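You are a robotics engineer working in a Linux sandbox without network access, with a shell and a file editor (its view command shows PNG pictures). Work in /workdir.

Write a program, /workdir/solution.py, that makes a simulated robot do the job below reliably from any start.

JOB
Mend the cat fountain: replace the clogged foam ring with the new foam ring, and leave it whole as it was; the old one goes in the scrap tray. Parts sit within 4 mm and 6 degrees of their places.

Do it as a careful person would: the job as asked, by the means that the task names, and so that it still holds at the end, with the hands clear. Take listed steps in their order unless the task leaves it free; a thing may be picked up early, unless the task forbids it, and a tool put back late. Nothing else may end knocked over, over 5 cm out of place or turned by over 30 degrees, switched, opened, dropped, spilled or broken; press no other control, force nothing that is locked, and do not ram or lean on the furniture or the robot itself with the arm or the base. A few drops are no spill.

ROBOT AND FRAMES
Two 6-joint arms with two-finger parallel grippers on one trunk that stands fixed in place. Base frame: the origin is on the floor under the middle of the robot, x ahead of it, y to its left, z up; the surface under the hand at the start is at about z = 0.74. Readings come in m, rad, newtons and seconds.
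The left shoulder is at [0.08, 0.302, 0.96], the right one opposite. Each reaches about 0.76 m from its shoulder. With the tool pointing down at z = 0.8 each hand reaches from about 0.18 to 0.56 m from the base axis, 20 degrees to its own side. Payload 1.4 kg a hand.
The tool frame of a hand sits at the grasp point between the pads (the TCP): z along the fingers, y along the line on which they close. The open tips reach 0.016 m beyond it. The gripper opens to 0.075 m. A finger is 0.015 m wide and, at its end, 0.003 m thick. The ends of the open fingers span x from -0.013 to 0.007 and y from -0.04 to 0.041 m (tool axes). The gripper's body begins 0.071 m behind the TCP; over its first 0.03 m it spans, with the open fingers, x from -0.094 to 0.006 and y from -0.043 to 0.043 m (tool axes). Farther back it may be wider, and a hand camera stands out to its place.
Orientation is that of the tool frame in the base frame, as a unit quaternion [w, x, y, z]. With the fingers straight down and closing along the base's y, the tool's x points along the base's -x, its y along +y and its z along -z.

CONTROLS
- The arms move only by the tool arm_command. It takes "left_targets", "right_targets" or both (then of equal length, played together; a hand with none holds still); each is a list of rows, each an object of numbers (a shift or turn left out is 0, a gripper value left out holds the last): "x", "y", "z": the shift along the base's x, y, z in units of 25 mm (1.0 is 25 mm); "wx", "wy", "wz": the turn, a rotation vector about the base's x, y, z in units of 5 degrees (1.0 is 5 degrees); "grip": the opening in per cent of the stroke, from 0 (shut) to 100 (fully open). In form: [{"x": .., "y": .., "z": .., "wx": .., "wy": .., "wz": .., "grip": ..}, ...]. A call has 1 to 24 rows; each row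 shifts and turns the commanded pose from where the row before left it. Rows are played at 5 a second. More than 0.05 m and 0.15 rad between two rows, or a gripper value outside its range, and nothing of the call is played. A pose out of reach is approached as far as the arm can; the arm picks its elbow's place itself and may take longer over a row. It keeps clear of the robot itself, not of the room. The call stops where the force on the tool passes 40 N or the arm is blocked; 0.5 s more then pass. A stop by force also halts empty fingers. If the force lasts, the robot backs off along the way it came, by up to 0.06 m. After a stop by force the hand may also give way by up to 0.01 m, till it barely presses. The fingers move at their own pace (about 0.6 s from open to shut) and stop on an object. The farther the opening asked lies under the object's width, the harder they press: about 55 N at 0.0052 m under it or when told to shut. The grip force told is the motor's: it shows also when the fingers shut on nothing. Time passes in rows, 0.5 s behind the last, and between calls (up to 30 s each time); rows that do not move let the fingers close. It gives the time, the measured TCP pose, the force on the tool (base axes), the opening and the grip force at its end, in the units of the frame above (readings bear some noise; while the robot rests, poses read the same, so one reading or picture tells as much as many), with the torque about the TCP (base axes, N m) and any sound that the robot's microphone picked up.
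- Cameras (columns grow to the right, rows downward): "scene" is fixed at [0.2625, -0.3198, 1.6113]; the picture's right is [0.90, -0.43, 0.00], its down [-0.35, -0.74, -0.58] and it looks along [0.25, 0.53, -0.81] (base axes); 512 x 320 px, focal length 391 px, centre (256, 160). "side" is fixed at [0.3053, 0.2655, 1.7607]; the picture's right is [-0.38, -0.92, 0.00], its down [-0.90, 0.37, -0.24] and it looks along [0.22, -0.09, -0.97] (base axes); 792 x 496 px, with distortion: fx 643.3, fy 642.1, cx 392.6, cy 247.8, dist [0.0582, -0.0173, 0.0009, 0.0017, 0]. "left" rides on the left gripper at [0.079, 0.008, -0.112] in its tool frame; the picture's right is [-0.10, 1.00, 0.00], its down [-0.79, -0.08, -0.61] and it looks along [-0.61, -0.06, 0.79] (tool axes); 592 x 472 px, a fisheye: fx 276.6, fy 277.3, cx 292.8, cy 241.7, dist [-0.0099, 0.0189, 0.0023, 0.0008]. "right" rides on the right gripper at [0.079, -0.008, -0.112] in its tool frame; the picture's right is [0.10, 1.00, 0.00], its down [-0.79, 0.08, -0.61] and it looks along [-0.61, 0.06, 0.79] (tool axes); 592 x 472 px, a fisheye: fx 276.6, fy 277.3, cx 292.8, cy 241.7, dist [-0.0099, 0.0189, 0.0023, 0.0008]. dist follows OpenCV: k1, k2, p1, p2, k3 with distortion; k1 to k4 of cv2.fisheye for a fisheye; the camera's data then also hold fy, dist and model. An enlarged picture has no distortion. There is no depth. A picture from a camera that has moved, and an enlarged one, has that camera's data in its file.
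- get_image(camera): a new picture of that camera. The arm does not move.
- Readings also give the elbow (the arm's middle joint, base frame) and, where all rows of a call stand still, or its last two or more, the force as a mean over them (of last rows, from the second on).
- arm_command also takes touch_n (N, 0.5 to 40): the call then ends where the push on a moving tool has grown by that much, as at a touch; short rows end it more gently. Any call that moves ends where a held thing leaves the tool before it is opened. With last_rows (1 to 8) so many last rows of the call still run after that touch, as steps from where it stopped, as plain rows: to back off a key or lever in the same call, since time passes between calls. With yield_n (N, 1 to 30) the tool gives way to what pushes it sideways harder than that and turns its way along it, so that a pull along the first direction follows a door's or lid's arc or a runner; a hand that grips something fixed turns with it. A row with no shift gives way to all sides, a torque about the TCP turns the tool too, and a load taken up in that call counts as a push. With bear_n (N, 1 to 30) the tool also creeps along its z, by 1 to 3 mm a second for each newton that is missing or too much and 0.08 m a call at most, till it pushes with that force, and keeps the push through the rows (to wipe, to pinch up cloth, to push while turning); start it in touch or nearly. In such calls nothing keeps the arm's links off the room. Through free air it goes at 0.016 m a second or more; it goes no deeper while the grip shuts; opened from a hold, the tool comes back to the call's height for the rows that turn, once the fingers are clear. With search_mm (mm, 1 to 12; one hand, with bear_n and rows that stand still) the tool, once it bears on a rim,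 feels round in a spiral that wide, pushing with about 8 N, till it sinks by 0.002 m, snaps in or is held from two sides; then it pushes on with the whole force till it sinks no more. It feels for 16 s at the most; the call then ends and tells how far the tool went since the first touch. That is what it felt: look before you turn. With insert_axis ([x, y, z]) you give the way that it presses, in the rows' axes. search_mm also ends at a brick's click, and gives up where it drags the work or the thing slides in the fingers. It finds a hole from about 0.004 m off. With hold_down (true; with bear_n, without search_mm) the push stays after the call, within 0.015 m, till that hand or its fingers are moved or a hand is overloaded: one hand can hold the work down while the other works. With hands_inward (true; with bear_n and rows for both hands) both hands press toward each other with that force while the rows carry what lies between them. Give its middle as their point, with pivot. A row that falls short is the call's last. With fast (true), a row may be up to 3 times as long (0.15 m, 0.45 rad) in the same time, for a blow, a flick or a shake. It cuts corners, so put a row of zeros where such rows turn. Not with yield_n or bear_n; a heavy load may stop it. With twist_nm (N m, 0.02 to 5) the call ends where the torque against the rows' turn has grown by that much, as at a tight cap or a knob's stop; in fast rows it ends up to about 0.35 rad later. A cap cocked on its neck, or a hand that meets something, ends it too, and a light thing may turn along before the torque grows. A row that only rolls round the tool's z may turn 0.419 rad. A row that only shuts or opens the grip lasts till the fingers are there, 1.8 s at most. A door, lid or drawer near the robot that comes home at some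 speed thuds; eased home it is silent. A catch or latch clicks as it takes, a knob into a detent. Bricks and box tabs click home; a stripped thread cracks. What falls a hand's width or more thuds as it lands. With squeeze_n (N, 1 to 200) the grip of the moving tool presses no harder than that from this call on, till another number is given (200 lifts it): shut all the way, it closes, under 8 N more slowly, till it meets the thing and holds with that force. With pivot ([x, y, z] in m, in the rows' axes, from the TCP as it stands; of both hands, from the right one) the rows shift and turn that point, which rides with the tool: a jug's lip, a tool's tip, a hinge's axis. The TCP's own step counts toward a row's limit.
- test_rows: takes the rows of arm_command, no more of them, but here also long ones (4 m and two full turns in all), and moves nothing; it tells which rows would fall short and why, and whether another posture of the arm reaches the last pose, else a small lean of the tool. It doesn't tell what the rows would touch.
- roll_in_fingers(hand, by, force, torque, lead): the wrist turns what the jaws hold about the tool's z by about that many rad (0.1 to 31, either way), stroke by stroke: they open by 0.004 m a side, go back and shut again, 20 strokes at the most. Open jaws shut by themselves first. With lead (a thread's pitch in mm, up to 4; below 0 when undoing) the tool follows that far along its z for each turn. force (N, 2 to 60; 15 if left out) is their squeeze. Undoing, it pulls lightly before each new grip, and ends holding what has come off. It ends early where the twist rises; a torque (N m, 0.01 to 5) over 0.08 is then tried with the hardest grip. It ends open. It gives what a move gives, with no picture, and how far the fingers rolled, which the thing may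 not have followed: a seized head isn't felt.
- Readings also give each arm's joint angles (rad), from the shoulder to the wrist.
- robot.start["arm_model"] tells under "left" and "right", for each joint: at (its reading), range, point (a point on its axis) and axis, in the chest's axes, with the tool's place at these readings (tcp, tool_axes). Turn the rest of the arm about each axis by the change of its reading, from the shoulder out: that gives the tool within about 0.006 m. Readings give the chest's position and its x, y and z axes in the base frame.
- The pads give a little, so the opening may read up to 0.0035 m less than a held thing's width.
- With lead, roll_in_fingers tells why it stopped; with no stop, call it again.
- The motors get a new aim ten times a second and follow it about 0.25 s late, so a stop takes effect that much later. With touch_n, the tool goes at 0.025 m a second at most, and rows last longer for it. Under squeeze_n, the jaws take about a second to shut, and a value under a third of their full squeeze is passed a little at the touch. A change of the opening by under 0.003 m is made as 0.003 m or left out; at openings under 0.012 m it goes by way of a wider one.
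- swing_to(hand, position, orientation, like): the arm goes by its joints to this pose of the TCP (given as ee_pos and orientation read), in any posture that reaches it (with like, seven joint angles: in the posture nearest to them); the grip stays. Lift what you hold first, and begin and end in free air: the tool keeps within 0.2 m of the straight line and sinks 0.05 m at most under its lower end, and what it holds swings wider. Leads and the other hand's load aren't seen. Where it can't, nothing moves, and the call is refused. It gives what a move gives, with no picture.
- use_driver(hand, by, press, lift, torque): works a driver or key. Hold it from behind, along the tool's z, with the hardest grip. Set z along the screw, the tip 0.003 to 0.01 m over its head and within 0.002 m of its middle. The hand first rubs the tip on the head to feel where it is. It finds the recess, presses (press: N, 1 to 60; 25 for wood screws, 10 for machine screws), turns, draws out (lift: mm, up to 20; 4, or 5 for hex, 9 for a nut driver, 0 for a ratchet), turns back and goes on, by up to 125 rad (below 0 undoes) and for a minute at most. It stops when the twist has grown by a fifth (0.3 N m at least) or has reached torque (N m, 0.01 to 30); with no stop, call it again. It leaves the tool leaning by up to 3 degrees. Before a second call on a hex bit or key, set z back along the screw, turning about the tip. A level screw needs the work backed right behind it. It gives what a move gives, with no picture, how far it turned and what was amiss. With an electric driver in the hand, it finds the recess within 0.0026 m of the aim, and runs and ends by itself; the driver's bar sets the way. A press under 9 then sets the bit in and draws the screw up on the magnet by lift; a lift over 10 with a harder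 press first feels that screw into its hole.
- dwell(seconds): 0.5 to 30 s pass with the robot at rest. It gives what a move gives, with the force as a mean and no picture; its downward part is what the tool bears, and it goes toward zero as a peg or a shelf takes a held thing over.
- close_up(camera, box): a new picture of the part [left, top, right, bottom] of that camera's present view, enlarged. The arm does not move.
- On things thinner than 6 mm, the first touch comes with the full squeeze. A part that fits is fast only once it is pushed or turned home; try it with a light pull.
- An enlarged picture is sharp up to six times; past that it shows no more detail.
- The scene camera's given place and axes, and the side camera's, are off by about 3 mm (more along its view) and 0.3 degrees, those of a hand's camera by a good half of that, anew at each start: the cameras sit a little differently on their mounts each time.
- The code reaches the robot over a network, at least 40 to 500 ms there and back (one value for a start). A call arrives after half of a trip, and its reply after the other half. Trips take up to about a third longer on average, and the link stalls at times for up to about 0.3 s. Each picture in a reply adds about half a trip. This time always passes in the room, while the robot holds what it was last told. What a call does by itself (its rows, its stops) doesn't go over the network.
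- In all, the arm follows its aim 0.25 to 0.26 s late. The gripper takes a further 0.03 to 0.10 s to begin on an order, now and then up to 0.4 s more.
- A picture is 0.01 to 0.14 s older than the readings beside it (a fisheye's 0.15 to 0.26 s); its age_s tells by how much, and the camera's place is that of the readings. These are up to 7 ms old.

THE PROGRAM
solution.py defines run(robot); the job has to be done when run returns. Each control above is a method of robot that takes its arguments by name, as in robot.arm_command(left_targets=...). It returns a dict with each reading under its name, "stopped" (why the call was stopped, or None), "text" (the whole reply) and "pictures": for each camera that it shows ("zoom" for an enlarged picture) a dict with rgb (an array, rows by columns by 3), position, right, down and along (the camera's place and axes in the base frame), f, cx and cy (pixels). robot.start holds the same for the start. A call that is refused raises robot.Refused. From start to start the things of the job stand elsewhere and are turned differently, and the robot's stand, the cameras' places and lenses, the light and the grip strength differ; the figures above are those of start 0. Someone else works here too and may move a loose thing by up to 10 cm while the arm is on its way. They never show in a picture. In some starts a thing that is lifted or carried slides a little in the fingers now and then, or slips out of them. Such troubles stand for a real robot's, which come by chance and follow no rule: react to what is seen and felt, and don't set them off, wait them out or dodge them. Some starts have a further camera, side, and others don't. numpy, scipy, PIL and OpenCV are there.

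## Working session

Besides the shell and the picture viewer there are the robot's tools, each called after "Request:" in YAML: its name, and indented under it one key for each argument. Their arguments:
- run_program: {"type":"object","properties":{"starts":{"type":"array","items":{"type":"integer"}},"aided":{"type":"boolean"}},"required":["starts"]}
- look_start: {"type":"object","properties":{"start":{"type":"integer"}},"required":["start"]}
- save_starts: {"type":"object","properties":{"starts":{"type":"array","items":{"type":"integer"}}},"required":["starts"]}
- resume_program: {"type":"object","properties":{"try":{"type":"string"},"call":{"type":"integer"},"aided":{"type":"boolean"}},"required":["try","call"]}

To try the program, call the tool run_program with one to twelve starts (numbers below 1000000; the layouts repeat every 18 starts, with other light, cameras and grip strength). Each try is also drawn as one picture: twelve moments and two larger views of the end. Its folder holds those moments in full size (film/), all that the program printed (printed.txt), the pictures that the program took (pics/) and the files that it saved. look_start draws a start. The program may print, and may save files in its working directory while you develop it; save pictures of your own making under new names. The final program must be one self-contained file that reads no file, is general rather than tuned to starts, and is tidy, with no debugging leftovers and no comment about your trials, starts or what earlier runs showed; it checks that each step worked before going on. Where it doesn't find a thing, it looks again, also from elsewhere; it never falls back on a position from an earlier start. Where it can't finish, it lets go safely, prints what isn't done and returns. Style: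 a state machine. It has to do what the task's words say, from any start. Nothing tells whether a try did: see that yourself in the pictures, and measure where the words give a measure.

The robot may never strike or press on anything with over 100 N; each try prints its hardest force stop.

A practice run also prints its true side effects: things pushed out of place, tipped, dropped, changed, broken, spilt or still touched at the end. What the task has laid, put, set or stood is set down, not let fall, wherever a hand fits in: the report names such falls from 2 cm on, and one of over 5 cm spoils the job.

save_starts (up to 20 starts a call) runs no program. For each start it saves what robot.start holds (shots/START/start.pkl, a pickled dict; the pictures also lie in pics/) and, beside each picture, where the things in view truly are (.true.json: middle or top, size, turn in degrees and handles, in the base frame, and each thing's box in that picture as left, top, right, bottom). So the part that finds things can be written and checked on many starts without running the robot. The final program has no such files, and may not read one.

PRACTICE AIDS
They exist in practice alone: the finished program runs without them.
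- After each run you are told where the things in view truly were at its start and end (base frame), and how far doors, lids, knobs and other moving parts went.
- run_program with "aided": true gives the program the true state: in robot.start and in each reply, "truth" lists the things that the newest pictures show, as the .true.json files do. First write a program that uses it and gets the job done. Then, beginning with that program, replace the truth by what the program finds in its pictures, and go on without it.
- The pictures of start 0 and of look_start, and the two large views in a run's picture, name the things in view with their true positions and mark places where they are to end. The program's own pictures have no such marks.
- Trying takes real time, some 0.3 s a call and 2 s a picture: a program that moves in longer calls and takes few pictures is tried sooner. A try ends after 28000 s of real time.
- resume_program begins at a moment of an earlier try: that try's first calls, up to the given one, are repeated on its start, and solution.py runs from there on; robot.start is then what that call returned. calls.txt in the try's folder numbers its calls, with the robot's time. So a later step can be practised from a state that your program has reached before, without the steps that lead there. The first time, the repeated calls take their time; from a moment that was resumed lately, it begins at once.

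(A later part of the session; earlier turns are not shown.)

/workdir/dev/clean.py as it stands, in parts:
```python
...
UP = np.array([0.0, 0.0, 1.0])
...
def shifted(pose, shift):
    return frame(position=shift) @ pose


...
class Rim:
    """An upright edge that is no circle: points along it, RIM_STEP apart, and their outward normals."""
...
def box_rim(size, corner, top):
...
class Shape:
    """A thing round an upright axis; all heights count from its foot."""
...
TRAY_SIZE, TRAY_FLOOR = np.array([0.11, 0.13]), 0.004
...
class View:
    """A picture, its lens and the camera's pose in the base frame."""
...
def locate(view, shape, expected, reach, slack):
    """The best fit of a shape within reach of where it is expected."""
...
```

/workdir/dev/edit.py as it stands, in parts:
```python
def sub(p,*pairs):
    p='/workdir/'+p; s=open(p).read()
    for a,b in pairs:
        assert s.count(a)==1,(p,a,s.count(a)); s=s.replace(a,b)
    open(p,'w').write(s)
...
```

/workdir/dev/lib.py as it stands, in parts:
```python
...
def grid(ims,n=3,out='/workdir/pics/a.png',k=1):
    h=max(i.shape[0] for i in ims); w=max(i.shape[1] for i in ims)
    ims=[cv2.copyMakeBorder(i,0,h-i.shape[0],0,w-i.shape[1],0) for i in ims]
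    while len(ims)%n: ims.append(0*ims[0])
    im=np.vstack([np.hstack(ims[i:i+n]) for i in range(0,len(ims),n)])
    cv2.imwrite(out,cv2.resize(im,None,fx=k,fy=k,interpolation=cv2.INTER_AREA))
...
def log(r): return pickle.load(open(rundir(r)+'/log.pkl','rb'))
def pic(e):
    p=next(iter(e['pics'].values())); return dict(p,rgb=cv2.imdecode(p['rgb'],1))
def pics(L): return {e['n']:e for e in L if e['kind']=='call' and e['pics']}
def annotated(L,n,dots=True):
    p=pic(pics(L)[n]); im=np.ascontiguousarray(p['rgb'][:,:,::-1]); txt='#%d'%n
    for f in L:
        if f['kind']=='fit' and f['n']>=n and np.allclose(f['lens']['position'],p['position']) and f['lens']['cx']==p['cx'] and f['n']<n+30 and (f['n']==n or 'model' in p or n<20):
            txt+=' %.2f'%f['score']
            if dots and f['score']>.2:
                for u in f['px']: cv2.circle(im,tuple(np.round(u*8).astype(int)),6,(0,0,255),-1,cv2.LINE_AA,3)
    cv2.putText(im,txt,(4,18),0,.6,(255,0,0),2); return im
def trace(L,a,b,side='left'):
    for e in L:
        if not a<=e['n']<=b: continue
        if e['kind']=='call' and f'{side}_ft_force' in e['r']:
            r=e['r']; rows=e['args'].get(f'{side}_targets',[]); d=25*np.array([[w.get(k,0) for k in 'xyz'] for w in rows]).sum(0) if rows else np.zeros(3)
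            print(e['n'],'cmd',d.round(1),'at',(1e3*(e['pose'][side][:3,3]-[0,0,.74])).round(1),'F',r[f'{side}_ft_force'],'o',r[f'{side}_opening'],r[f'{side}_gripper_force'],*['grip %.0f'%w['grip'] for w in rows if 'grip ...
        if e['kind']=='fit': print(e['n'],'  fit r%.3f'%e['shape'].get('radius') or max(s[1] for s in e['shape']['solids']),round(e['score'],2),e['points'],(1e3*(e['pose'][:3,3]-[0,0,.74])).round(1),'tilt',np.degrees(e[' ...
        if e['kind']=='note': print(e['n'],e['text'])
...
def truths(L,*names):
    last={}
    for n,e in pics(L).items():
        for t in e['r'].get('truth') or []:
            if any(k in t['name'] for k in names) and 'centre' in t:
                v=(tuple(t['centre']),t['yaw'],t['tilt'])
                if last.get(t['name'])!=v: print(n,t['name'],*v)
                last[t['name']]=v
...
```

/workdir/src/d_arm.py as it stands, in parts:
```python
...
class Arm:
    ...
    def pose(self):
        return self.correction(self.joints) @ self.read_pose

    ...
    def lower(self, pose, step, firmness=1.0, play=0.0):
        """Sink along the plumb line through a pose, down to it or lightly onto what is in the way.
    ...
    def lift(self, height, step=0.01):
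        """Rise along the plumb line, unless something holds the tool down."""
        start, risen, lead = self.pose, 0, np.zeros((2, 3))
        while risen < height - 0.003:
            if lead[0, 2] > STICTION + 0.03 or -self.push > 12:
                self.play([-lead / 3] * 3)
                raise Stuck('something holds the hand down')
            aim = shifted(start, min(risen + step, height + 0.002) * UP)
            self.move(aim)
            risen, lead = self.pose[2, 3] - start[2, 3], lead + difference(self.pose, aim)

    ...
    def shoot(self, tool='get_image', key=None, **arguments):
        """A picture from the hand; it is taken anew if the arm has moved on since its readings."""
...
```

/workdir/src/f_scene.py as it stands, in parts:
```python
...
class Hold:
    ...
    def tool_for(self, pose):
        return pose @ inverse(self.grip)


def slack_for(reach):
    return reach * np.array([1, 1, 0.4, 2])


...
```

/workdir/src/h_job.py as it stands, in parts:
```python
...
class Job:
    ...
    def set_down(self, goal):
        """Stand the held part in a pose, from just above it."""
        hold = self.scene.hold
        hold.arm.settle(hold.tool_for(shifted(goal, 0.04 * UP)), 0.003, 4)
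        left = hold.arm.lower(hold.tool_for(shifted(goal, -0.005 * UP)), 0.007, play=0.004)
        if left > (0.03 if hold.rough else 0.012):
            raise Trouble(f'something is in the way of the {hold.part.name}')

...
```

Request:
run_program:
  starts: [157,129,138,134]
  aided: true

```text
start 157: the program ran to its end; ended at 634 s after 532 calls; force stops 0; side effects: none; picture: runs/031_start157/film.png
truly, at the start (base frame, m): cat fountain bowl middle [0.432, 0.09, 0.789], turned -92.0 degrees; new foam ring middle [0.543, -0.111, 0.754], turned -109.0 degrees; fountain top middle [0.432, 0.09, 0.812], turned -92.0 degrees; daisy spout middle [0.432, 0.09, 0.839], turned -92.0 degrees; scrap top [0.696, -0.025, 0.744], turned -45.0 degrees; leaflet middle [0.621, 0.356, 0.873], turned -59.0 degrees
truly, at the end (base frame, m): cat fountain bowl middle [0.431, 0.09, 0.789], turned -92.0 degrees; new foam ring middle [0.431, 0.09, 0.76], turned -134.0 degrees; fountain top middle [0.431, 0.09, 0.812], turned -92.0 degrees; daisy spout middle [0.431, 0.09, 0.839], turned -92.0 degrees; clogged foam ring middle [0.667, -0.034, 0.758], turned -68.0 degrees; scrap top [0.686, -0.025, 0.744], turned -46.0 degrees; seed tube middle [0.127, 0.643, 0.79], turned 45.0 degrees; leaflet middle [0.621, 0.356, 0.873], turned -59.0 degrees
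truly, parts that move: mailer left inner wall turns from 90 (shut) to 0 (open) degrees: 0 at the start, 0 to 0 on the way, 0 at the end; mailer left wall top turns from 90 (shut) to 0 (open) degrees: -0 at the start, -0 to -0 on the way, -0 at the end; mailer left outer wall turns from 90 (shut) to 0 (open) degrees: 0 at the start, 0 to 0 on the way, 0 at the end; mailer left back ear turns from 90 (shut) to 0 (open) degrees: 0 at the start, 0 to 0 on the way, 0 at the end
The fountain is mended and the clogged ring is in the scrap tray.

start 129: the program ran to its end; ended at 620 s after 486 calls; force stops 0; side effects: none; picture: runs/031_start129/film.png
truly, at the start (base frame, m): cat fountain bowl middle [0.432, 0.141, 0.789], turned -41.0 degrees; new foam ring middle [0.553, -0.089, 0.754], turned -134.0 degrees; fountain top middle [0.432, 0.141, 0.812], turned -41.0 degrees; daisy spout middle [0.432, 0.141, 0.839], turned -41.0 degrees; scrap top [0.696, -0.025, 0.744], turned -45.0 degrees; leaflet middle [0.713, 0.36, 0.873], turned -30.0 degrees
truly, at the end (base frame, m): cat fountain bowl middle [0.431, 0.141, 0.789], turned -41.0 degrees; new foam ring middle [0.432, 0.141, 0.76], turned -120.0 degrees; fountain top middle [0.431, 0.14, 0.812], turned -40.0 degrees; daisy spout middle [0.431, 0.141, 0.839], turned -41.0 degrees; clogged foam ring middle [0.673, -0.036, 0.758], turned -113.0 degrees; scrap top [0.691, -0.026, 0.744], turned -45.0 degrees; rain roof middle [0.074, 0.513, 0.758], turned 45.0 degrees; seed tube middle [0.127, 0.643, 0.79], turned 45.0 degrees
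truly, parts that move: mailer left inner wall turns from 90 (shut) to 0 (open) degrees: 0 at the start, 0 to 0 on the way, 0 at the end; mailer left wall top turns from 90 (shut) to 0 (open) degrees: -0 at the start, -0 to -0 on the way, -0 at the end; mailer left outer wall turns from 90 (shut) to 0 (open) degrees: 0 at the start, 0 to 0 on the way, 0 at the end; mailer left back ear turns from 90 (shut) to 0 (open) degrees: 0 at the start, 0 to 0 on the way, 0 at the end
The fountain is mended and the clogged ring is in the scrap tray.

start 138: the program ran to its end; ended at 591 s after 496 calls; force stops 0; side effects: none; picture: runs/031_start138/film.png
truly, at the start (base frame, m): cat fountain bowl middle [0.469, 0.206, 0.789], turned -107.0 degrees; new foam ring middle [0.399, -0.014, 0.754], turned -69.0 degrees; fountain top middle [0.469, 0.206, 0.812], turned -107.0 degrees; daisy spout middle [0.469, 0.206, 0.839], turned -107.0 degrees; scrap top [0.696, -0.025, 0.744], turned -45.0 degrees; rain roof middle [0.074, 0.513, 0.758], turned 45.0 degrees
truly, at the end (base frame, m): cat fountain bowl middle [0.469, 0.206, 0.789], turned -107.0 degrees; new foam ring middle [0.47, 0.207, 0.76], turned -37.0 degrees; fountain top middle [0.469, 0.206, 0.812], turned -107.0 degrees; daisy spout middle [0.469, 0.206, 0.839], turned -105.0 degrees; clogged foam ring middle [0.677, -0.034, 0.758], turned -142.0 degrees; scrap top [0.696, -0.024, 0.744], turned -45.0 degrees; rain roof middle [0.074, 0.513, 0.758], turned 45.0 degrees; seed tube middle [0.127, 0.643, 0.79], turned 45.0 degrees
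truly, parts that move: mailer left inner wall turns from 90 (shut) to 0 (open) degrees: 0 at the start, 0 to 0 on the way, 0 at the end; mailer left wall top turns from 90 (shut) to 0 (open) degrees: -0 at the start, -0 to -0 on the way, -0 at the end; mailer left outer wall turns from 90 (shut) to 0 (open) degrees: 0 at the start, 0 to 0 on the way, 0 at the end; mailer left back ear turns from 90 (shut) to 0 (open) degrees: 0 at the start, 0 to 0 on the way, 0 at the end
The fountain is mended and the clogged ring is in the scrap tray.

start 134: the program ran to its end; ended at 544 s after 495 calls; force stops 1, the hardest at 40 N; side effects: none; picture: runs/031_start134/film.png
truly, at the start (base frame, m): cat fountain bowl middle [0.489, 0.157, 0.789], turned -108.0 degrees; new foam ring middle [0.504, -0.068, 0.754], turned 58.0 degrees; fountain top middle [0.489, 0.157, 0.812], turned -108.0 degrees; daisy spout middle [0.489, 0.157, 0.839], turned -108.0 degrees; scrap top [0.696, -0.025, 0.744], turned -45.0 degrees; leaflet middle [0.679, 0.348, 0.873], turned -53.0 degrees; rain roof middle [0.074, 0.513, 0.758], turned 45.0 degrees
truly, at the end (base frame, m): cat fountain bowl middle [0.489, 0.157, 0.789], turned -108.0 degrees; new foam ring middle [0.49, 0.157, 0.76], turned 84.0 degrees; fountain top middle [0.489, 0.156, 0.812], turned -108.0 degrees; daisy spout middle [0.489, 0.157, 0.839], turned -108.0 degrees; clogged foam ring middle [0.674, -0.032, 0.758], turned -171.0 degrees; scrap top [0.693, -0.023, 0.744], turned -45.0 degrees; rain roof middle [0.074, 0.513, 0.758], turned 45.0 degrees; seed tube middle [0.127, 0.643, 0.79], turned 45.0 degrees
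truly, parts that move: mailer left inner wall turns from 90 (shut) to 0 (open) degrees: 0 at the start, 0 to 0 on the way, 0 at the end; mailer left wall top turns from 90 (shut) to 0 (open) degrees: -0 at the start, -0 to -0 on the way, -0 at the end; mailer left outer wall turns from 90 (shut) to 0 (open) degrees: 0 at the start, 0 to 0 on the way, 0 at the end; mailer left back ear turns from 90 (shut) to 0 (open) degrees: 0 at the start, 0 to 0 on the way, 0 at the end
The fountain is mended and the clogged ring is in the scrap tray.
```

```bash
cd /workdir && python3 - <<'E'
exec(open('dev/lib.py').read())
L=log('31:134'); ns=[e for e in L if e['kind']=='note' and 'stopped' in e['text']]; print([e['text'] for e in ns])
n=[e['n'] for e in ns if 'force' in e['text']][0]; trace(L,n-5,n+4)
L=log('31:157'); a=[e['n'] for e in L if e['kind']=='note' and e['text'].startswith('STATE scrap')][-1]; trace(L,a,a+26,'right'); truths(L,'scrap tray')
E
```

```text
['  #443 stopped in row 2 (left hand): the force on the tool passed its limit at 40 N (the readings are from after the stop); the commanded pose is now the measured one heard: snap', '  #463 stopped in row 1 (right hand): the held thing left the tool; the commanded pose is now the measured one']
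438 cmd [-3.9  1.5 -6. ] at [482.3 160.5 127.3] F [-2.3, 1.3, 8.8] o 0.027 0.5 
439 cmd [-3.9  1.5 -5.9] at [481.9 160.6 126.7] F [-0.3, 0.0, 12.3] o 0.027 0.1 
440 cmd [-4.   1.5 -5.8] at [481.9 161.  126.3] F [-0.5, 0.4, 13.0] o 0.027 0.3 
441 cmd [-4.1  1.6 -5.7] at [481.5 160.7 126. ] F [2.8, -0.1, 16.4] o 0.027 0.2 
442 cmd [-4.2  1.6 -5.6] at [481.5 161.1 125.1] F [0.7, -0.4, 17.4] o 0.027 0.2 
443 cmd [-4.3  1.6 -5.4] at [483.2 161.1 128.2] F [1.2, 0.5, 1.7] o 0.027 0.1 stopped in row 2 (left hand): the force on the tool passed its limit at 40 N (the readings are from after the stop); the commanded pose is now the measured one
443   #443 stopped in row 2 (left hand): the force on the tool passed its limit at 40 N (the readings are from after the stop); the commanded pose is now the measured one heard: snap
444 cmd [-0. -0. 20.] at [479.6 162.2 140. ] F [-3.1, 1.4, -1.1] o 0.027 0.1 
445 cmd [ 3.5 -1.1 20.1] at [482.6 161.1 157.7] F [-2.8, 0.6, -0.9] o 0.027 0.0 
446 cmd [0.5 0.  9.8] at [483.3 160.7 165.1] F [-2.1, 0.6, -1.8] o 0.027 0.1 
446 press clogged ring #419-446 t482 cpu1.1 
446 STATE take clogged ring
447 cmd [0. 0. 0.] at [483.8 160.9 167.5] F [2.2, -0.7, -0.4] o 0.027 0.0 
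503   fit r0.029 0.55 479.0531746031746 [444.4 -66.7  28. ] tilt [ 0.3 -0.3] moved [ 0.2  0.9 -0.3]
503 take clogged ring #483-503 t594 cpu1.9 right l49 [ 0.6695 -0.0176]
503 STATE scrap clogged ring
504 cmd [229.3  44.4  34.9] at [661.8 -18.4  98. ] F [-1.4, 0.1, 0.5] o 0.0547 0.8 
505   fit r0.081 0.63 236.26666666666665 [694.3  -9.1   1. ] tilt [0.5 0.4] moved [ 0.4 -3.2 -2.6]
506   fit r0.029 0.58 482.6166666666667 [672.6 -12.4  74.3] tilt [-1.1 -0.8] moved [ 0.3 -1.2  0.2]
507 cmd [ -2.2  -5.8 -27.3] at [662.3 -23.4  74.6] F [-1.0, 0.0, 2.2] o 0.0547 1.4 
508 cmd [-0.  -0.  -6.9] at [662.6 -23.2  67.8] F [-1.6, -0.2, 1.4] o 0.0549 1.4 
509 cmd [-0.   0.  -6.9] at [662.2 -22.8  59.7] F [-0.2, 0.4, 1.6] o 0.0547 1.4 
510 cmd [-0. -0. -7.] at [663.  -22.7  54. ] F [-0.4, 1.3, 1.5] o 0.0547 1.1 
511 cmd [ 0.  -0.1 -7. ] at [662.5 -22.2  47.1] F [0.1, 0.0, 1.0] o 0.0547 0.7 
512 cmd [-0. -0. -7.] at [662.4 -22.   39.5] F [-0.1, -0.2, 2.0] o 0.0547 0.8 
513 cmd [ 0. -0. -3.] at [662.3 -22.   37. ] F [-2.6, -0.9, 0.6] o 0.0547 0.9 
514 cmd [-0.  0. -3.] at [662.  -22.5  33. ] F [0.2, 0.0, 2.8] o 0.0547 0.7 
515 cmd [-0.1  0.  -3. ] at [662.7 -22.2  32.2] F [0.3, 1.3, 1.5] o 0.0549 1.3 
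516 cmd [ 0.  -0.  -2.9] at [663.5 -21.5  31.6] F [-4.7, -2.9, 2.7] o 0.0549 1.4 
517 cmd [-0.   0.1 -3. ] at [665.  -21.2  29.7] F [-6.6, -2.5, 3.2] o 0.0549 1.1 
518 cmd [-5.  -1.4 -3. ] at [664.8 -20.5  28. ] F [4.3, 1.9, 1.4] o 0.0549 0.6 
519 cmd [-4.8 -2.1 -3. ] at [663.1 -22.5  25.2] F [6.8, 2.8, -0.8] o 0.0549 1.6 
520 cmd [0 0 0] at [662.1 -23.   23.9] F [1.9, 0.2, 1.6] o 0.0667 0.1 grip 89 
521 cmd [ 0.1  0.  19.9] at [654.  -26.5  24.8] F [7.1, 3.0, -1.4] o 0.0667 0.0 
522 cmd [ 8.4  3.2 19.9] at [655.3 -26.6  34.3] F [4.6, 2.2, -1.9] o 0.0668 0.2 
523 cmd [ 7.   3.5 19.8] at [662.3 -22.8  54.7] F [-1.6, -1.4, -0.9] o 0.0668 0.1 
524 cmd [-0.2 -0.1 19.8] at [662.5 -22.2  72.8] F [1.5, 0.4, -1.6] o 0.0668 0.1 
525   fit r0.081 0.74 195.66666666666666 [684.7  -4.6   4.2] tilt [ 0.3 -0. ] moved [-9.8  1.9  0.7]
525   fit r0.029 0.65 220.1 [663.5 -16.    8.8] tilt [ 0.1 -0.3] moved [-6.9  2.5  2.1]
525 scrap clogged ring #503-525 t617 cpu1.0 
525 STATE check 
526 cmd [0. 0. 0.] at [662.8 -21.5  73.7] F [-1.1, 0.4, -1.3] o 0.0668 0.0 
527 cmd [-448.6 -318.7  191. ] at [ 225.3 -360.6  275.4] F [2.0, -0.4, 0.1] o 0.0668 0.1 
528 cmd [0. 0. 0.] at [ 225.3 -360.6  275.5] F [0.2, 0.0, -0.6] o 0.0668 0.1 
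529   fit r0.086 0.74 466.0 [421.1  99.8   3.5] tilt [0.3 0. ] moved [-1.5 -1.8 -0. ]
31 scrap tray (0.696, -0.025, 0.752) -45.0 0
525 scrap tray (0.686, -0.025, 0.752) -46.0 0
```

```bash
cd /workdir && python3 - <<'E'
exec(open('dev/edit.py').read())
sub('src/d_arm.py',
("""        \"\"\"Rise along the plumb line, unless something holds the tool down.\"\"\"
""","""        \"\"\"Rise along the plumb line, in short steps until the joints give, unless something holds the tool down.\"\"\"
"""),
("min(risen + step, height + 0.002)","min(risen + (step if risen > 0.002 else 0.007), height + 0.002)"))
sub('src/h_job.py',
("""        left = hold.arm.lower(hold.tool_for(shifted(goal, -0.005 * UP)), 0.007, play=0.004)
        if left > (0.03 if hold.rough else 0.012):
""","""        beyond = 0.001 if hold.part.soft else 0.005  # a ring would only slide up in the light grip
        left = hold.arm.lower(hold.tool_for(shifted(goal, -beyond * UP)), 0.007, play=0.004)
        if left > (0.03 if hold.rough else 0.012):
"""))
E
dev/build.sh probe
```

```text
2112 lines
```

Request:
run_program:
  starts: [126,127,128,130,131,132]
  aided: true

```text
start 126: the program ran to its end; ended at 478 s after 492 calls; force stops 0; side effects: none; picture: runs/032_start126/film.png
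truly, at the start (base frame, m): cat fountain bowl middle [0.553, 0.295, 0.789], turned -77.0 degrees; new foam ring middle [0.422, 0.055, 0.754], turned 4.0 degrees; fountain top middle [0.553, 0.295, 0.812], turned -77.0 degrees; daisy spout middle [0.553, 0.295, 0.839], turned -77.0 degrees; scrap top [0.525, -0.06, 0.744], turned -90.0 degrees; scrap tray middle [0.525, -0.06, 0.752], turned -90.0 degrees; label middle [0.479, -0.25, 0.815], turned -90.0 degrees; label feeder middle [0.516, -0.25, 0.777], turned -90.0 degrees
truly, at the end (base frame, m): cat fountain bowl middle [0.553, 0.294, 0.789], turned -77.0 degrees; new foam ring middle [0.554, 0.295, 0.76], turned 41.0 degrees; fountain top middle [0.553, 0.294, 0.812], turned -77.0 degrees; daisy spout middle [0.553, 0.294, 0.839], turned -75.0 degrees; clogged foam ring middle [0.535, -0.069, 0.758], turned -114.0 degrees; scrap top [0.526, -0.061, 0.744], turned -90.0 degrees; mailer left front ear middle [0.343, -0.487, 0.741], turned to -0.0 degrees (shut 90.0, open 0.0); label middle [0.479, -0.25, 0.815], turned -90.0 degrees; mailer left inner wall middle [0.44, -0.396, 0.741], turned to 0.0 degrees (shut 90.0, open 0.0); mailer left wall top middle [0.44, -0.435, 0.741], turned to -0.0 degrees (shut 90.0, open 0.0); mailer left outer wall middle [0.44, -0.475, 0.741], turned to 0.0 degrees (shut 90.0, open 0.0); mailer front wall middle [0.342, -0.61, 0.741], turned to 0.0 degrees (shut 90.0, open 0.0); label feeder middle [0.516, -0.25, 0.777], turned -90.0 degrees; mailer middle [0.44, -0.61, 0.741], turned -90.0 degrees; mailer left back ear middle [0.537, -0.487, 0.741], turned to 0.0 degrees (shut 90.0, open 0.0)
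truly, parts that move: mailer left front ear turns from 90 (shut) to 0 (open) degrees: -0 at the start, -0 to -0 on the way, -0 at the end; mailer left inner wall turns from 90 (shut) to 0 (open) degrees: 0 at the start, 0 to 0 on the way, 0 at the end; mailer left wall top turns from 90 (shut) to 0 (open) degrees: -0 at the start, -0 to -0 on the way, -0 at the end; mailer left outer wall turns from 90 (shut) to 0 (open) degrees: 0 at the start, 0 to 0 on the way, 0 at the end; mailer front wall turns from 90 (shut) to 0 (open) degrees: 0 at the start, 0 to 0 on the way, 0 at the end; mailer left back ear turns from 90 (shut) to 0 (open) degrees: 0 at the start, 0 to 0 on the way, 0 at the end; mailer right front ear turns from 90 (shut) to 0 (open) degrees: -0 at the start, -0 to -0 on the way, -0 at the end; mailer back wall turns from 90 (shut) to 0 (open) degrees: -0 at the start, -0 to -0 on the way, -0 at the end
The fountain is mended and the clogged ring is in the scrap tray.

start 127: the program ran to its end; ended at 471 s after 478 calls; force stops 0; side effects: none; picture: runs/032_start127/film.png
truly, at the start (base frame, m): cat fountain bowl middle [0.511, 0.243, 0.789], turned -127.0 degrees; new foam ring middle [0.325, 0.233, 0.754], turned 23.0 degrees; fountain top middle [0.511, 0.243, 0.812], turned -127.0 degrees; daisy spout middle [0.511, 0.243, 0.839], turned -127.0 degrees; scrap top [0.404, 0.019, 0.744], turned -177.0 degrees; scrap tray middle [0.404, 0.019, 0.752], turned -177.0 degrees; label middle [0.479, -0.25, 0.815], turned -90.0 degrees; label feeder middle [0.516, -0.25, 0.777], turned -90.0 degrees
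truly, at the end (base frame, m): cat fountain bowl middle [0.511, 0.242, 0.789], turned -127.0 degrees; new foam ring middle [0.512, 0.243, 0.76], turned 32.0 degrees; fountain top middle [0.511, 0.241, 0.812], turned -127.0 degrees; daisy spout middle [0.511, 0.242, 0.839], turned -127.0 degrees; clogged foam ring middle [0.41, 0.015, 0.758], turned -160.0 degrees; scrap top [0.404, 0.019, 0.744], turned -177.0 degrees; mailer left front ear middle [0.343, -0.487, 0.741], turned to -0.0 degrees (shut 90.0, open 0.0); label middle [0.479, -0.25, 0.815], turned -90.0 degrees; mailer left inner wall middle [0.44, -0.396, 0.741], turned to 0.0 degrees (shut 90.0, open 0.0); mailer left wall top middle [0.44, -0.435, 0.741], turned to -0.0 degrees (shut 90.0, open 0.0); mailer left outer wall middle [0.44, -0.475, 0.741], turned to 0.0 degrees (shut 90.0, open 0.0); mailer front wall middle [0.342, -0.61, 0.741], turned to 0.0 degrees (shut 90.0, open 0.0); label feeder middle [0.516, -0.25, 0.777], turned -90.0 degrees; mailer middle [0.44, -0.61, 0.741], turned -90.0 degrees; mailer left back ear middle [0.537, -0.487, 0.741], turned to 0.0 degrees (shut 90.0, open 0.0)
truly, parts that move: mailer left front ear turns from 90 (shut) to 0 (open) degrees: -0 at the start, -0 to -0 on the way, -0 at the end; mailer left inner wall turns from 90 (shut) to 0 (open) degrees: 0 at the start, 0 to 0 on the way, 0 at the end; mailer left wall top turns from 90 (shut) to 0 (open) degrees: -0 at the start, -0 to -0 on the way, -0 at the end; mailer left outer wall turns from 90 (shut) to 0 (open) degrees: 0 at the start, 0 to 0 on the way, 0 at the end; mailer front wall turns from 90 (shut) to 0 (open) degrees: 0 at the start, 0 to 0 on the way, 0 at the end; mailer left back ear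 turns from 90 (shut) to 0 (open) degrees: 0 at the start, 0 to 0 on the way, 0 at the end; mailer right front ear turns from 90 (shut) to 0 (open) degrees: -0 at the start, -0 to -0 on the way, -0 at the end; mailer back wall turns from 90 (shut) to 0 (open) degrees: -0 at the start, -0 to -0 on the way, -0 at the end
The fountain is mended and the clogged ring is in the scrap tray.

start 128: the program ran to its end; ended at 452 s after 428 calls; force stops 0; side effects: none; picture: runs/032_start128/film.png
truly, at the start (base frame, m): cat fountain bowl middle [0.39, 0.286, 0.789], turned -46.0 degrees; new foam ring middle [0.588, 0.2, 0.754], turned -70.0 degrees; fountain top middle [0.39, 0.286, 0.812], turned -46.0 degrees; daisy spout middle [0.39, 0.286, 0.839], turned -46.0 degrees; scrap top [0.525, -0.01, 0.744], turned -90.0 degrees; label middle [0.479, -0.2, 0.815], turned -90.0 degrees; mailer left inner wall middle [0.44, -0.346, 0.741], turned to 0.0 degrees (shut 90.0, open 0.0); mailer left wall top middle [0.44, -0.385, 0.741], turned to -0.0 degrees (shut 90.0, open 0.0); label feeder middle [0.516, -0.2, 0.777], turned -90.0 degrees; mailer left outer wall middle [0.44, -0.425, 0.741], turned to 0.0 degrees (shut 90.0, open 0.0); mailer left front ear middle [0.343, -0.437, 0.741], turned to -0.0 degrees (shut 90.0, open 0.0); mailer left back ear middle [0.537, -0.437, 0.741], turned to 0.0 degrees (shut 90.0, open 0.0); mailer middle [0.44, -0.56, 0.741], turned -90.0 degrees; mailer front wall middle [0.342, -0.56, 0.741], turned to 0.0 degrees (shut 90.0, open 0.0); mailer left lid wing middle [0.635, -0.446, 0.741], turned to 0.0 degrees (shut 90.0, open 0.0); mailer back wall middle [0.538, -0.56, 0.741], turned to -0.0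 degrees (shut 90.0, open 0.0)
truly, at the end (base frame, m): cat fountain bowl middle [0.391, 0.286, 0.789], turned -46.0 degrees; new foam ring middle [0.391, 0.286, 0.76], turned -63.0 degrees; fountain top middle [0.389, 0.286, 0.812], turned -46.0 degrees; daisy spout middle [0.391, 0.286, 0.839], turned -47.0 degrees; clogged foam ring middle [0.534, -0.018, 0.758], turned -78.0 degrees; scrap top [0.526, -0.011, 0.744], turned -90.0 degrees; mailer left front ear middle [0.343, -0.437, 0.741], turned to -0.0 degrees (shut 90.0, open 0.0); mailer left inner wall middle [0.44, -0.346, 0.741], turned to 0.0 degrees (shut 90.0, open 0.0); mailer left wall top middle [0.44, -0.385, 0.741], turned to -0.0 degrees (shut 90.0, open 0.0); mailer front wall middle [0.342, -0.56, 0.741], turned to 0.0 degrees (shut 90.0, open 0.0); mailer left outer wall middle [0.44, -0.425, 0.741], turned to 0.0 degrees (shut 90.0, open 0.0); label middle [0.479, -0.2, 0.815], turned -90.0 degrees; mailer middle [0.44, -0.56, 0.741], turned -90.0 degrees; label feeder middle [0.516, -0.2, 0.777], turned -90.0 degrees; mailer left back ear middle [0.537, -0.437, 0.741], turned to 0.0 degrees (shut 90.0, open 0.0); mailer right front ear middle [0.343, -0.683, 0.741], turned to -0.0 degrees (shut 90.0, open 0.0)
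truly, parts that move: mailer left inner wall turns from 90 (shut) to 0 (open) degrees: 0 at the start, 0 to 0 on the way, 0 at the end; mailer left wall top turns from 90 (shut) to 0 (open) degrees: -0 at the start, -0 to -0 on the way, -0 at the end; mailer left outer wall turns from 90 (shut) to 0 (open) degrees: 0 at the start, 0 to 0 on the way, 0 at the end; mailer left front ear turns from 90 (shut) to 0 (open) degrees: -0 at the start, -0 to -0 on the way, -0 at the end; mailer left back ear turns from 90 (shut) to 0 (open) degrees: 0 at the start, 0 to 0 on the way, 0 at the end; mailer front wall turns from 90 (shut) to 0 (open) degrees: 0 at the start, 0 to 0 on the way, 0 at the end; mailer left lid wing turns from 90 (shut) to 0 (open) degrees: 0 at the start, 0 to 0 on the way, 0 at the end; mailer back wall turns from 90 (shut) to 0 (open) degrees: -0 at the start, -0 to -0 on the way, -0 at the end
The fountain is mended and the clogged ring is in the scrap tray.

start 130: the program ran to its end; ended at 457 s after 467 calls; force stops 0; side effects: none; picture: runs/032_start130/film.png
truly, at the start (base frame, m): cat fountain bowl middle [0.544, 0.243, 0.789], turned -103.0 degrees; new foam ring middle [0.44, -0.009, 0.754], turned 20.0 degrees; fountain top middle [0.544, 0.243, 0.812], turned -103.0 degrees; daisy spout middle [0.544, 0.243, 0.839], turned -103.0 degrees; scrap top [0.625, 0.033, 0.744], turned 92.0 degrees; scrap tray middle [0.625, 0.033, 0.752], turned 92.0 degrees; label middle [0.579, -0.3, 0.815], turned -90.0 degrees
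truly, at the end (base frame, m): cat fountain bowl middle [0.543, 0.243, 0.789], turned -103.0 degrees; new foam ring middle [0.544, 0.243, 0.76], turned 52.0 degrees; fountain top middle [0.542, 0.242, 0.812], turned -102.0 degrees; daisy spout middle [0.543, 0.243, 0.839], turned -103.0 degrees; clogged foam ring middle [0.634, 0.028, 0.758], turned -121.0 degrees; scrap top [0.626, 0.033, 0.744], turned 92.0 degrees; mailer left front ear middle [0.443, -0.537, 0.741], turned to -0.0 degrees (shut 90.0, open 0.0); label middle [0.579, -0.3, 0.815], turned -90.0 degrees; mailer left inner wall middle [0.54, -0.446, 0.741], turned to 0.0 degrees (shut 90.0, open 0.0); mailer left wall top middle [0.54, -0.485, 0.741], turned to -0.0 degrees (shut 90.0, open 0.0); mailer left outer wall middle [0.54, -0.525, 0.741], turned to 0.0 degrees (shut 90.0, open 0.0); label feeder middle [0.616, -0.3, 0.777], turned -90.0 degrees; mailer front wall middle [0.442, -0.66, 0.741], turned to 0.0 degrees (shut 90.0, open 0.0)
truly, parts that move: mailer left front ear turns from 90 (shut) to 0 (open) degrees: -0 at the start, -0 to -0 on the way, -0 at the end; mailer left inner wall turns from 90 (shut) to 0 (open) degrees: 0 at the start, 0 to 0 on the way, 0 at the end; mailer left wall top turns from 90 (shut) to 0 (open) degrees: -0 at the start, -0 to -0 on the way, -0 at the end; mailer left outer wall turns from 90 (shut) to 0 (open) degrees: 0 at the start, 0 to 0 on the way, 0 at the end; mailer front wall turns from 90 (shut) to 0 (open) degrees: 0 at the start, 0 to 0 on the way, 0 at the end; mailer right front ear turns from 90 (shut) to 0 (open) degrees: -0 at the start, -0 to -0 on the way, -0 at the end; mailer left back ear turns from 90 (shut) to 0 (open) degrees: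 0 at the start, 0 to 0 on the way, 0 at the end
The fountain is mended and the clogged ring is in the scrap tray.

start 131: the program ran to its end; ended at 448 s after 450 calls; force stops 1, the hardest at 40 N; side effects: none; picture: runs/032_start131/film.png
truly, at the start (base frame, m): cat fountain bowl middle [0.447, 0.286, 0.789], turned -108.0 degrees; new foam ring middle [0.338, -0.045, 0.754], turned 28.0 degrees; fountain top middle [0.447, 0.286, 0.812], turned -108.0 degrees; daisy spout middle [0.447, 0.286, 0.839], turned -108.0 degrees; scrap top [0.463, -0.03, 0.744], turned 88.0 degrees; scrap tray middle [0.463, -0.03, 0.752], turned 88.0 degrees; label middle [0.479, -0.3, 0.815], turned -90.0 degrees; label feeder middle [0.516, -0.3, 0.777], turned -90.0 degrees
truly, at the end (base frame, m): cat fountain bowl middle [0.447, 0.286, 0.789], turned -108.0 degrees; new foam ring middle [0.447, 0.286, 0.76], turned 76.0 degrees; fountain top middle [0.448, 0.286, 0.812], turned -108.0 degrees; daisy spout middle [0.447, 0.286, 0.839], turned -107.0 degrees; clogged foam ring middle [0.467, -0.035, 0.758], turned -146.0 degrees; scrap top [0.463, -0.03, 0.744], turned 88.0 degrees; label middle [0.479, -0.3, 0.815], turned -90.0 degrees; mailer left front ear middle [0.343, -0.537, 0.741], turned to -0.0 degrees (shut 90.0, open 0.0); mailer left inner wall middle [0.44, -0.446, 0.741], turned to 0.0 degrees (shut 90.0, open 0.0); mailer left wall top middle [0.44, -0.485, 0.741], turned to -0.0 degrees (shut 90.0, open 0.0); mailer left outer wall middle [0.44, -0.525, 0.741], turned to 0.0 degrees (shut 90.0, open 0.0); label feeder middle [0.516, -0.3, 0.777], turned -90.0 degrees; mailer front wall middle [0.342, -0.66, 0.741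], turned to 0.0 degrees (shut 90.0, open 0.0); mailer left back ear middle [0.537, -0.537, 0.741], turned to 0.0 degrees (shut 90.0, open 0.0); mailer middle [0.44, -0.66, 0.741], turned -90.0 degrees
truly, parts that move: mailer left front ear turns from 90 (shut) to 0 (open) degrees: -0 at the start, -0 to -0 on the way, -0 at the end; mailer left inner wall turns from 90 (shut) to 0 (open) degrees: 0 at the start, 0 to 0 on the way, 0 at the end; mailer left wall top turns from 90 (shut) to 0 (open) degrees: -0 at the start, -0 to -0 on the way, -0 at the end; mailer left outer wall turns from 90 (shut) to 0 (open) degrees: 0 at the start, 0 to 0 on the way, 0 at the end; mailer front wall turns from 90 (shut) to 0 (open) degrees: 0 at the start, 0 to 0 on the way, 0 at the end; mailer left back ear turns from 90 (shut) to 0 (open) degrees: 0 at the start, 0 to 0 on the way, 0 at the end; mailer right front ear turns from 90 (shut) to 0 (open) degrees: -0 at the start, -0 to -0 on the way, -0 at the end; mailer back wall turns from 90 (shut) to 0 (open) degrees: -0 at the start, -0 to -0 on the way, -0 at the end
The fountain is mended and the clogged ring is in the scrap tray.

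start 132: the program ran to its end; ended at 458 s after 443 calls; force stops 0; side effects: none; picture: runs/032_start132/film.png
truly, at the start (base frame, m): cat fountain bowl middle [0.48, 0.386, 0.789], turned -94.0 degrees; new foam ring middle [0.39, 0.134, 0.754], turned 37.0 degrees; fountain top middle [0.48, 0.386, 0.812], turned -94.0 degrees; daisy spout middle [0.48, 0.386, 0.839], turned -94.0 degrees; scrap top [0.475, -0.01, 0.744], turned -90.0 degrees; label middle [0.429, -0.2, 0.815], turned -90.0 degrees; mailer left inner wall middle [0.39, -0.346, 0.741], turned to 0.0 degrees (shut 90.0, open 0.0); label feeder middle [0.466, -0.2, 0.777], turned -90.0 degrees; mailer left wall top middle [0.39, -0.385, 0.741], turned to -0.0 degrees (shut 90.0, open 0.0); mailer left outer wall middle [0.39, -0.425, 0.741], turned to 0.0 degrees (shut 90.0, open 0.0); mailer left back ear middle [0.487, -0.437, 0.741], turned to 0.0 degrees (shut 90.0, open 0.0); mailer left front ear middle [0.293, -0.437, 0.741], turned to -0.0 degrees (shut 90.0, open 0.0); mailer left lid wing middle [0.585, -0.446, 0.741], turned to 0.0 degrees (shut 90.0, open 0.0); mailer middle [0.39, -0.56, 0.741], turned -90.0 degrees; mailer back wall middle [0.488, -0.56, 0.741], turned to -0.0 degrees (shut 90.0, open 0.0); mailer front wall middle [0.292, -0.56, 0.741], turned to 0.0 degrees (shut 90.0, open 0.0)
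truly, at the end (base frame, m): cat fountain bowl middle [0.48, 0.386, 0.789], turned -94.0 degrees; new foam ring middle [0.479, 0.386, 0.76], turned 79.0 degrees; fountain top middle [0.48, 0.387, 0.812], turned -94.0 degrees; daisy spout middle [0.48, 0.386, 0.839], turned -94.0 degrees; clogged foam ring middle [0.485, -0.02, 0.758], turned -147.0 degrees; scrap top [0.475, -0.001, 0.744], turned -82.0 degrees; mailer left front ear middle [0.293, -0.437, 0.741], turned to -0.0 degrees (shut 90.0, open 0.0); mailer left inner wall middle [0.39, -0.346, 0.741], turned to 0.0 degrees (shut 90.0, open 0.0); mailer left wall top middle [0.39, -0.385, 0.741], turned to -0.0 degrees (shut 90.0, open 0.0); mailer left outer wall middle [0.39, -0.425, 0.741], turned to 0.0 degrees (shut 90.0, open 0.0); label middle [0.429, -0.2, 0.815], turned -90.0 degrees; mailer front wall middle [0.292, -0.56, 0.741], turned to 0.0 degrees (shut 90.0, open 0.0); label feeder middle [0.466, -0.2, 0.777], turned -90.0 degrees; mailer middle [0.39, -0.56, 0.741], turned -90.0 degrees; mailer left back ear middle [0.487, -0.437, 0.741], turned to 0.0 degrees (shut 90.0, open 0.0); mailer back wall middle [0.488, -0.56, 0.741], turned to -0.0 degrees (shut 90.0, open 0.0)
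truly, parts that move: mailer left inner wall turns from 90 (shut) to 0 (open) degrees: 0 at the start, 0 to 0 on the way, 0 at the end; mailer left wall top turns from 90 (shut) to 0 (open) degrees: -0 at the start, -0 to -0 on the way, -0 at the end; mailer left outer wall turns from 90 (shut) to 0 (open) degrees: 0 at the start, 0 to 0 on the way, 0 at the end; mailer left back ear turns from 90 (shut) to 0 (open) degrees: 0 at the start, 0 to 0 on the way, 0 at the end; mailer left front ear turns from 90 (shut) to 0 (open) degrees: -0 at the start, -0 to -0 on the way, -0 at the end; mailer left lid wing turns from 90 (shut) to 0 (open) degrees: 0 at the start, 0 to 0 on the way, 0 at the end; mailer back wall turns from 90 (shut) to 0 (open) degrees: -0 at the start, -0 to -0 on the way, -0 at the end; mailer front wall turns from 90 (shut) to 0 (open) degrees: 0 at the start, 0 to 0 on the way, 0 at the end
The fountain is mended and the clogged ring is in the scrap tray.
```

```bash
cd /workdir && python3 - <<'E'
exec(open('dev/lib.py').read())
L=log('32:132'); a=[e['n'] for e in L if e['kind']=='note' and e['text'].startswith('STATE scrap')][-1]; trace(L,a,a+24); truths(L,'scrap tray','clogged')
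ns=[n for n in pics(L) if a<n<a+25]; grid([annotated(L,n) for n in ns],3,k=.8)
E
```

```text
195   fit r0.029 0.58 581.0 [464.9 386.9 122.8] tilt [0.4 0.1] moved [-1.6 -1.   1.1]
195 take clogged ring #168-195 t224 cpu1.3 left l20 [ 0.461  -0.0119]
195 STATE scrap clogged ring
196 cmd [  -6.7 -406.9  -59.7] at [461.1  -8.  102.9] F [-0.7, 1.4, 1.1] o 0.0561 6.4 
197   fit r0.081 0.63 236.0 [463.7 -14.5  -3.2] tilt [ 1.1 -0.4] moved [ 2.6 -2.5 -6. ]
198   fit r0.029 0.59 574.3333333333334 [465.5 -11.9  77.2] tilt [-1.   0.4] moved [-0.3 -0.3  0.1]
199 cmd [ -1.1  -3.1 -34.8] at [457.8  -8.2  67.4] F [-5.7, 3.9, 1.0] o 0.0561 7.2 
200 cmd [ 2.1 -2.6  2.6] at [459.5 -11.1  69.5] F [-3.8, 3.2, 0.5] o 0.0561 7.1 
201 cmd [ 0.  0. -7.] at [459.3 -11.3  63. ] F [0.6, -0.2, 0.3] o 0.0561 7.0 
202 cmd [ 0. -0. -7.] at [462.2 -12.7  59.1] F [3.3, -3.0, 0.5] o 0.0561 7.2 
203 cmd [-0.  0. -7.] at [461.7 -13.4  51.4] F [1.3, -0.9, 1.1] o 0.0561 7.0 
204 cmd [-0.  0. -7.] at [461.9 -13.6  44.6] F [-0.3, 0.8, 1.8] o 0.0561 6.9 
205 cmd [-0.  -0.  -3.7] at [462.2 -13.6  41. ] F [-1.6, 0.9, 1.7] o 0.0561 6.8 
206 cmd [ 0. -0. -3.] at [462.  -14.   38.3] F [3.0, -2.3, 0.0] o 0.0561 6.4 
207 cmd [-0.1 -0.  -3. ] at [462.1 -14.   34.9] F [-0.9, 1.1, 1.2] o 0.0561 7.1 
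208 cmd [ 0.  0. -3.] at [462.1 -13.9  34.1] F [0.2, 0.7, 2.2] o 0.0561 6.9 
209 cmd [-0.1  0.  -3. ] at [462.4 -14.3  33.7] F [1.0, 0.4, 3.4] o 0.0561 6.1 
210 cmd [-2.4  3.6 -3.1] at [463.  -14.2  33.5] F [3.1, -1.7, 5.7] o 0.0561 6.7 
211 cmd [ 3.4 -3.7  7.7] at [463.4 -16.   34.7] F [3.1, -3.4, 1.0] o 0.0567 8.5 
212 cmd [0 0 0] at [461.9 -14.2  31.2] F [-0.5, -0.3, 1.4] o 0.0669 0.1 grip 89 
213 cmd [-0.  0.  7.] at [459.4 -11.6  30.9] F [-3.5, 3.3, 0.3] o 0.0669 0.0 
214 cmd [ 2.4 -2.6  7.2] at [461.3 -14.4  35.5] F [5.4, -3.7, -0.6] o 0.0669 0.0 
215 cmd [ 0.5  0.2 20.1] at [459.  -11.8  48.4] F [-3.7, 2.4, -0.8] o 0.0669 0.1 
216 cmd [ 2.7 -2.2 20.3] at [462.8 -15.   70.5] F [-1.9, 1.3, -1.6] o 0.0669 0.1 
217 cmd [-0.9  0.9  6.1] at [461.7 -13.5  75.4] F [-3.8, 2.5, -1.9] o 0.0669 0.0 
218   fit r0.081 0.27 276.0 [464.2  -6.    1.1] tilt [0.6 0.2] moved [ 1.8  7.1 -1.7]
218   fit r0.029 0.69 183.0 [471.3 -21.9   8.3] tilt [0.4 0.4] moved [ 7.6 -7.4  5.7]
218 scrap clogged ring #195-218 t246 cpu1.1 
218 STATE take new ring
219 cmd [0 0 0] at [462.3 -14.3  77.3] F [-0.6, 1.7, -1.6] o 0.075 0.1 grip 100 
11 scrap tray (0.475, -0.01, 0.752) -90.0 0
148 clogged foam ring (0.48, 0.386, 0.76) -94.0 0
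195 clogged foam ring (0.48, 0.385, 0.872) -95.0 0
197 clogged foam ring (0.48, -0.012, 0.828) -144.0 2
218 clogged foam ring (0.485, -0.02, 0.758) -147.0 0
218 scrap tray (0.475, -0.001, 0.752) -82.0 0
```

View /workdir/pics/a.png

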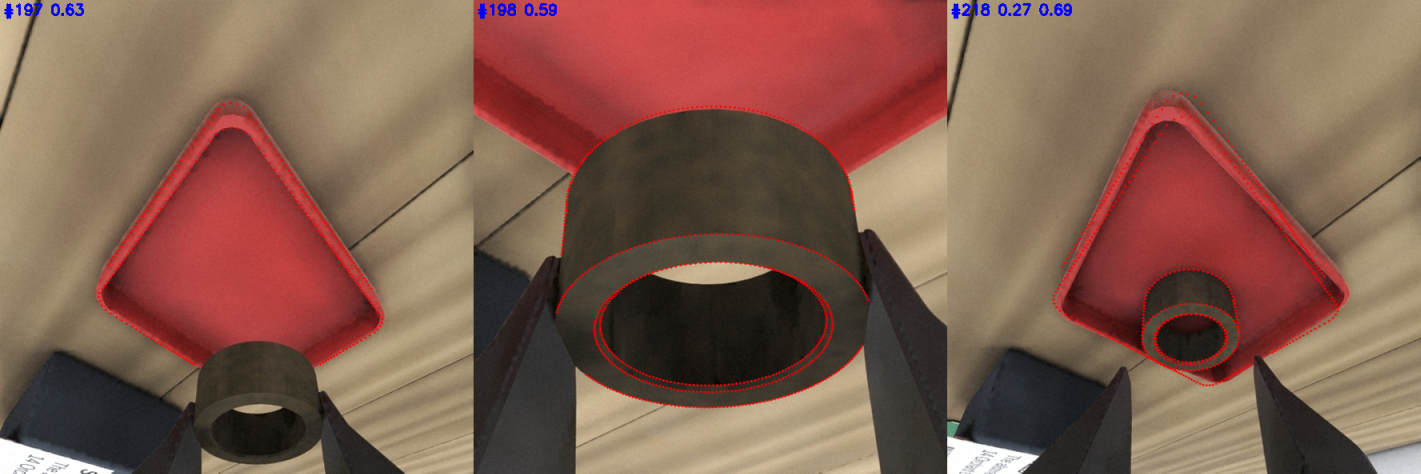

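```bash
cd /workdir && cat > dev/t19.py <<'E'
exec(open('/workdir/dev/lib.py').read())
R=['32:126','32:127','32:128','32:130','32:131','32:132','31:157','31:129','31:138','31:134','29:112','29:110']
D=[]
for r in R:
    L=log(r); a=[e['n'] for e in L if e['kind']=='note' and e['text'].startswith('STATE scrap')][-1]
    F=[f for f in L if f['kind']=='fit' and a<f['n']<a+32]; T=[f for f in F if abs(f['shape']['radius']-.081)<.002]; ring=[f for f in F if f['n']==T[-1]['n'] and f['shape']['radius']<.03][0]
    f=T[0]; v=View(pic(pics(L)[f['n']])); v.pose=f['cam']; D.append((v,f['pose'],ring['pose'][2,3]-.004))
    print(r,'tray z %.1f %.1f  floor-4: %.1f'%(1e3*(f['pose'][2,3]-.74),1e3*(T[-1]['pose'][2,3]-.74),1e3*(ring['pose'][2,3]-.744)),round(f['score'],2),round(T[-1]['score'],2))
for d,c,foot,top in ((0,.01,0,.025),(-.002,.01,0,.025),(-.004,.01,0,.025),(0,.012,0,.025),(0,.008,0,.025),(0,.01,.003,.025),(0,.01,.003,.024),(-.002,.01,.003,.025),(-.002,.01,.003,.024),(0,.01,.006,.025)):
    rim=box_rim(TRAY_SIZE+d,c,top); sh=Shape(rim=Rim(rim.points,rim.outward,foot,top))
    o=np.array([(f.score,1e3*(f.pose[2,3]-z)) for v,p,z in D for f in [locate(v,sh,p,.012,slack_for(.03))]])
    print(d,c,foot,top,o.mean(0).round(2),o.std(0).round(2))
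im=D[5][0].rgb[:,:,::-1]; cv2.imwrite('pics/a.png',cv2.resize(im[100:480,100:500],None,fx=2.5,fy=2.5))
E
python3 dev/t19.py
```

```text
32:126 tray z -0.6 1.6  floor-4: 4.2 0.63 0.69
32:127 tray z -3.5 0.0  floor-4: 3.7 0.62 0.63
32:128 tray z 0.9 2.1  floor-4: 5.4 0.48 0.63
32:130 tray z -1.0 4.7  floor-4: 6.1 0.65 0.71
32:131 tray z 0.2 3.3  floor-4: 6.6 0.64 0.62
32:132 tray z -3.2 1.1  floor-4: 4.3 0.63 0.27
31:157 tray z 1.0 4.2  floor-4: 4.8 0.63 0.74
31:129 tray z 5.9 3.9  floor-4: 2.9 0.32 0.72
31:138 tray z -0.5 3.3  floor-4: 3.6 0.53 0.72
31:134 tray z -2.6 2.3  floor-4: 2.2 0.42 0.71
29:112 tray z -0.8 -0.0  floor-4: 4.7 0.56 0.65
29:110 tray z -0.3 2.4  floor-4: 5.4 0.64 0.64
0 0.01 0 0.025 [ 0.57 -5.78] [0.05 1.58]
-0.002 0.01 0 0.025 [ 0.58 -3.57] [0.05 1.27]
-0.004 0.01 0 0.025 [ 0.58 -1.13] [0.05 2.46]
0 0.012 0 0.025 [ 0.57 -5.24] [0.05 1.36]
0 0.008 0 0.025 [ 0.56 -5.63] [0.05 1.6 ]
0 0.01 0.003 0.025 [ 0.53 -4.73] [0.05 1.47]
0 0.01 0.003 0.024 [ 0.54 -2.94] [0.07 1.34]
-0.002 0.01 0.003 0.025 [ 0.55 -3.38] [0.06 1.53]
-0.002 0.01 0.003 0.024 [ 0.54 -1.83] [0.06 1.81]
0 0.01 0.006 0.025 [ 0.51 -4.7 ] [0.06 2.31]
```

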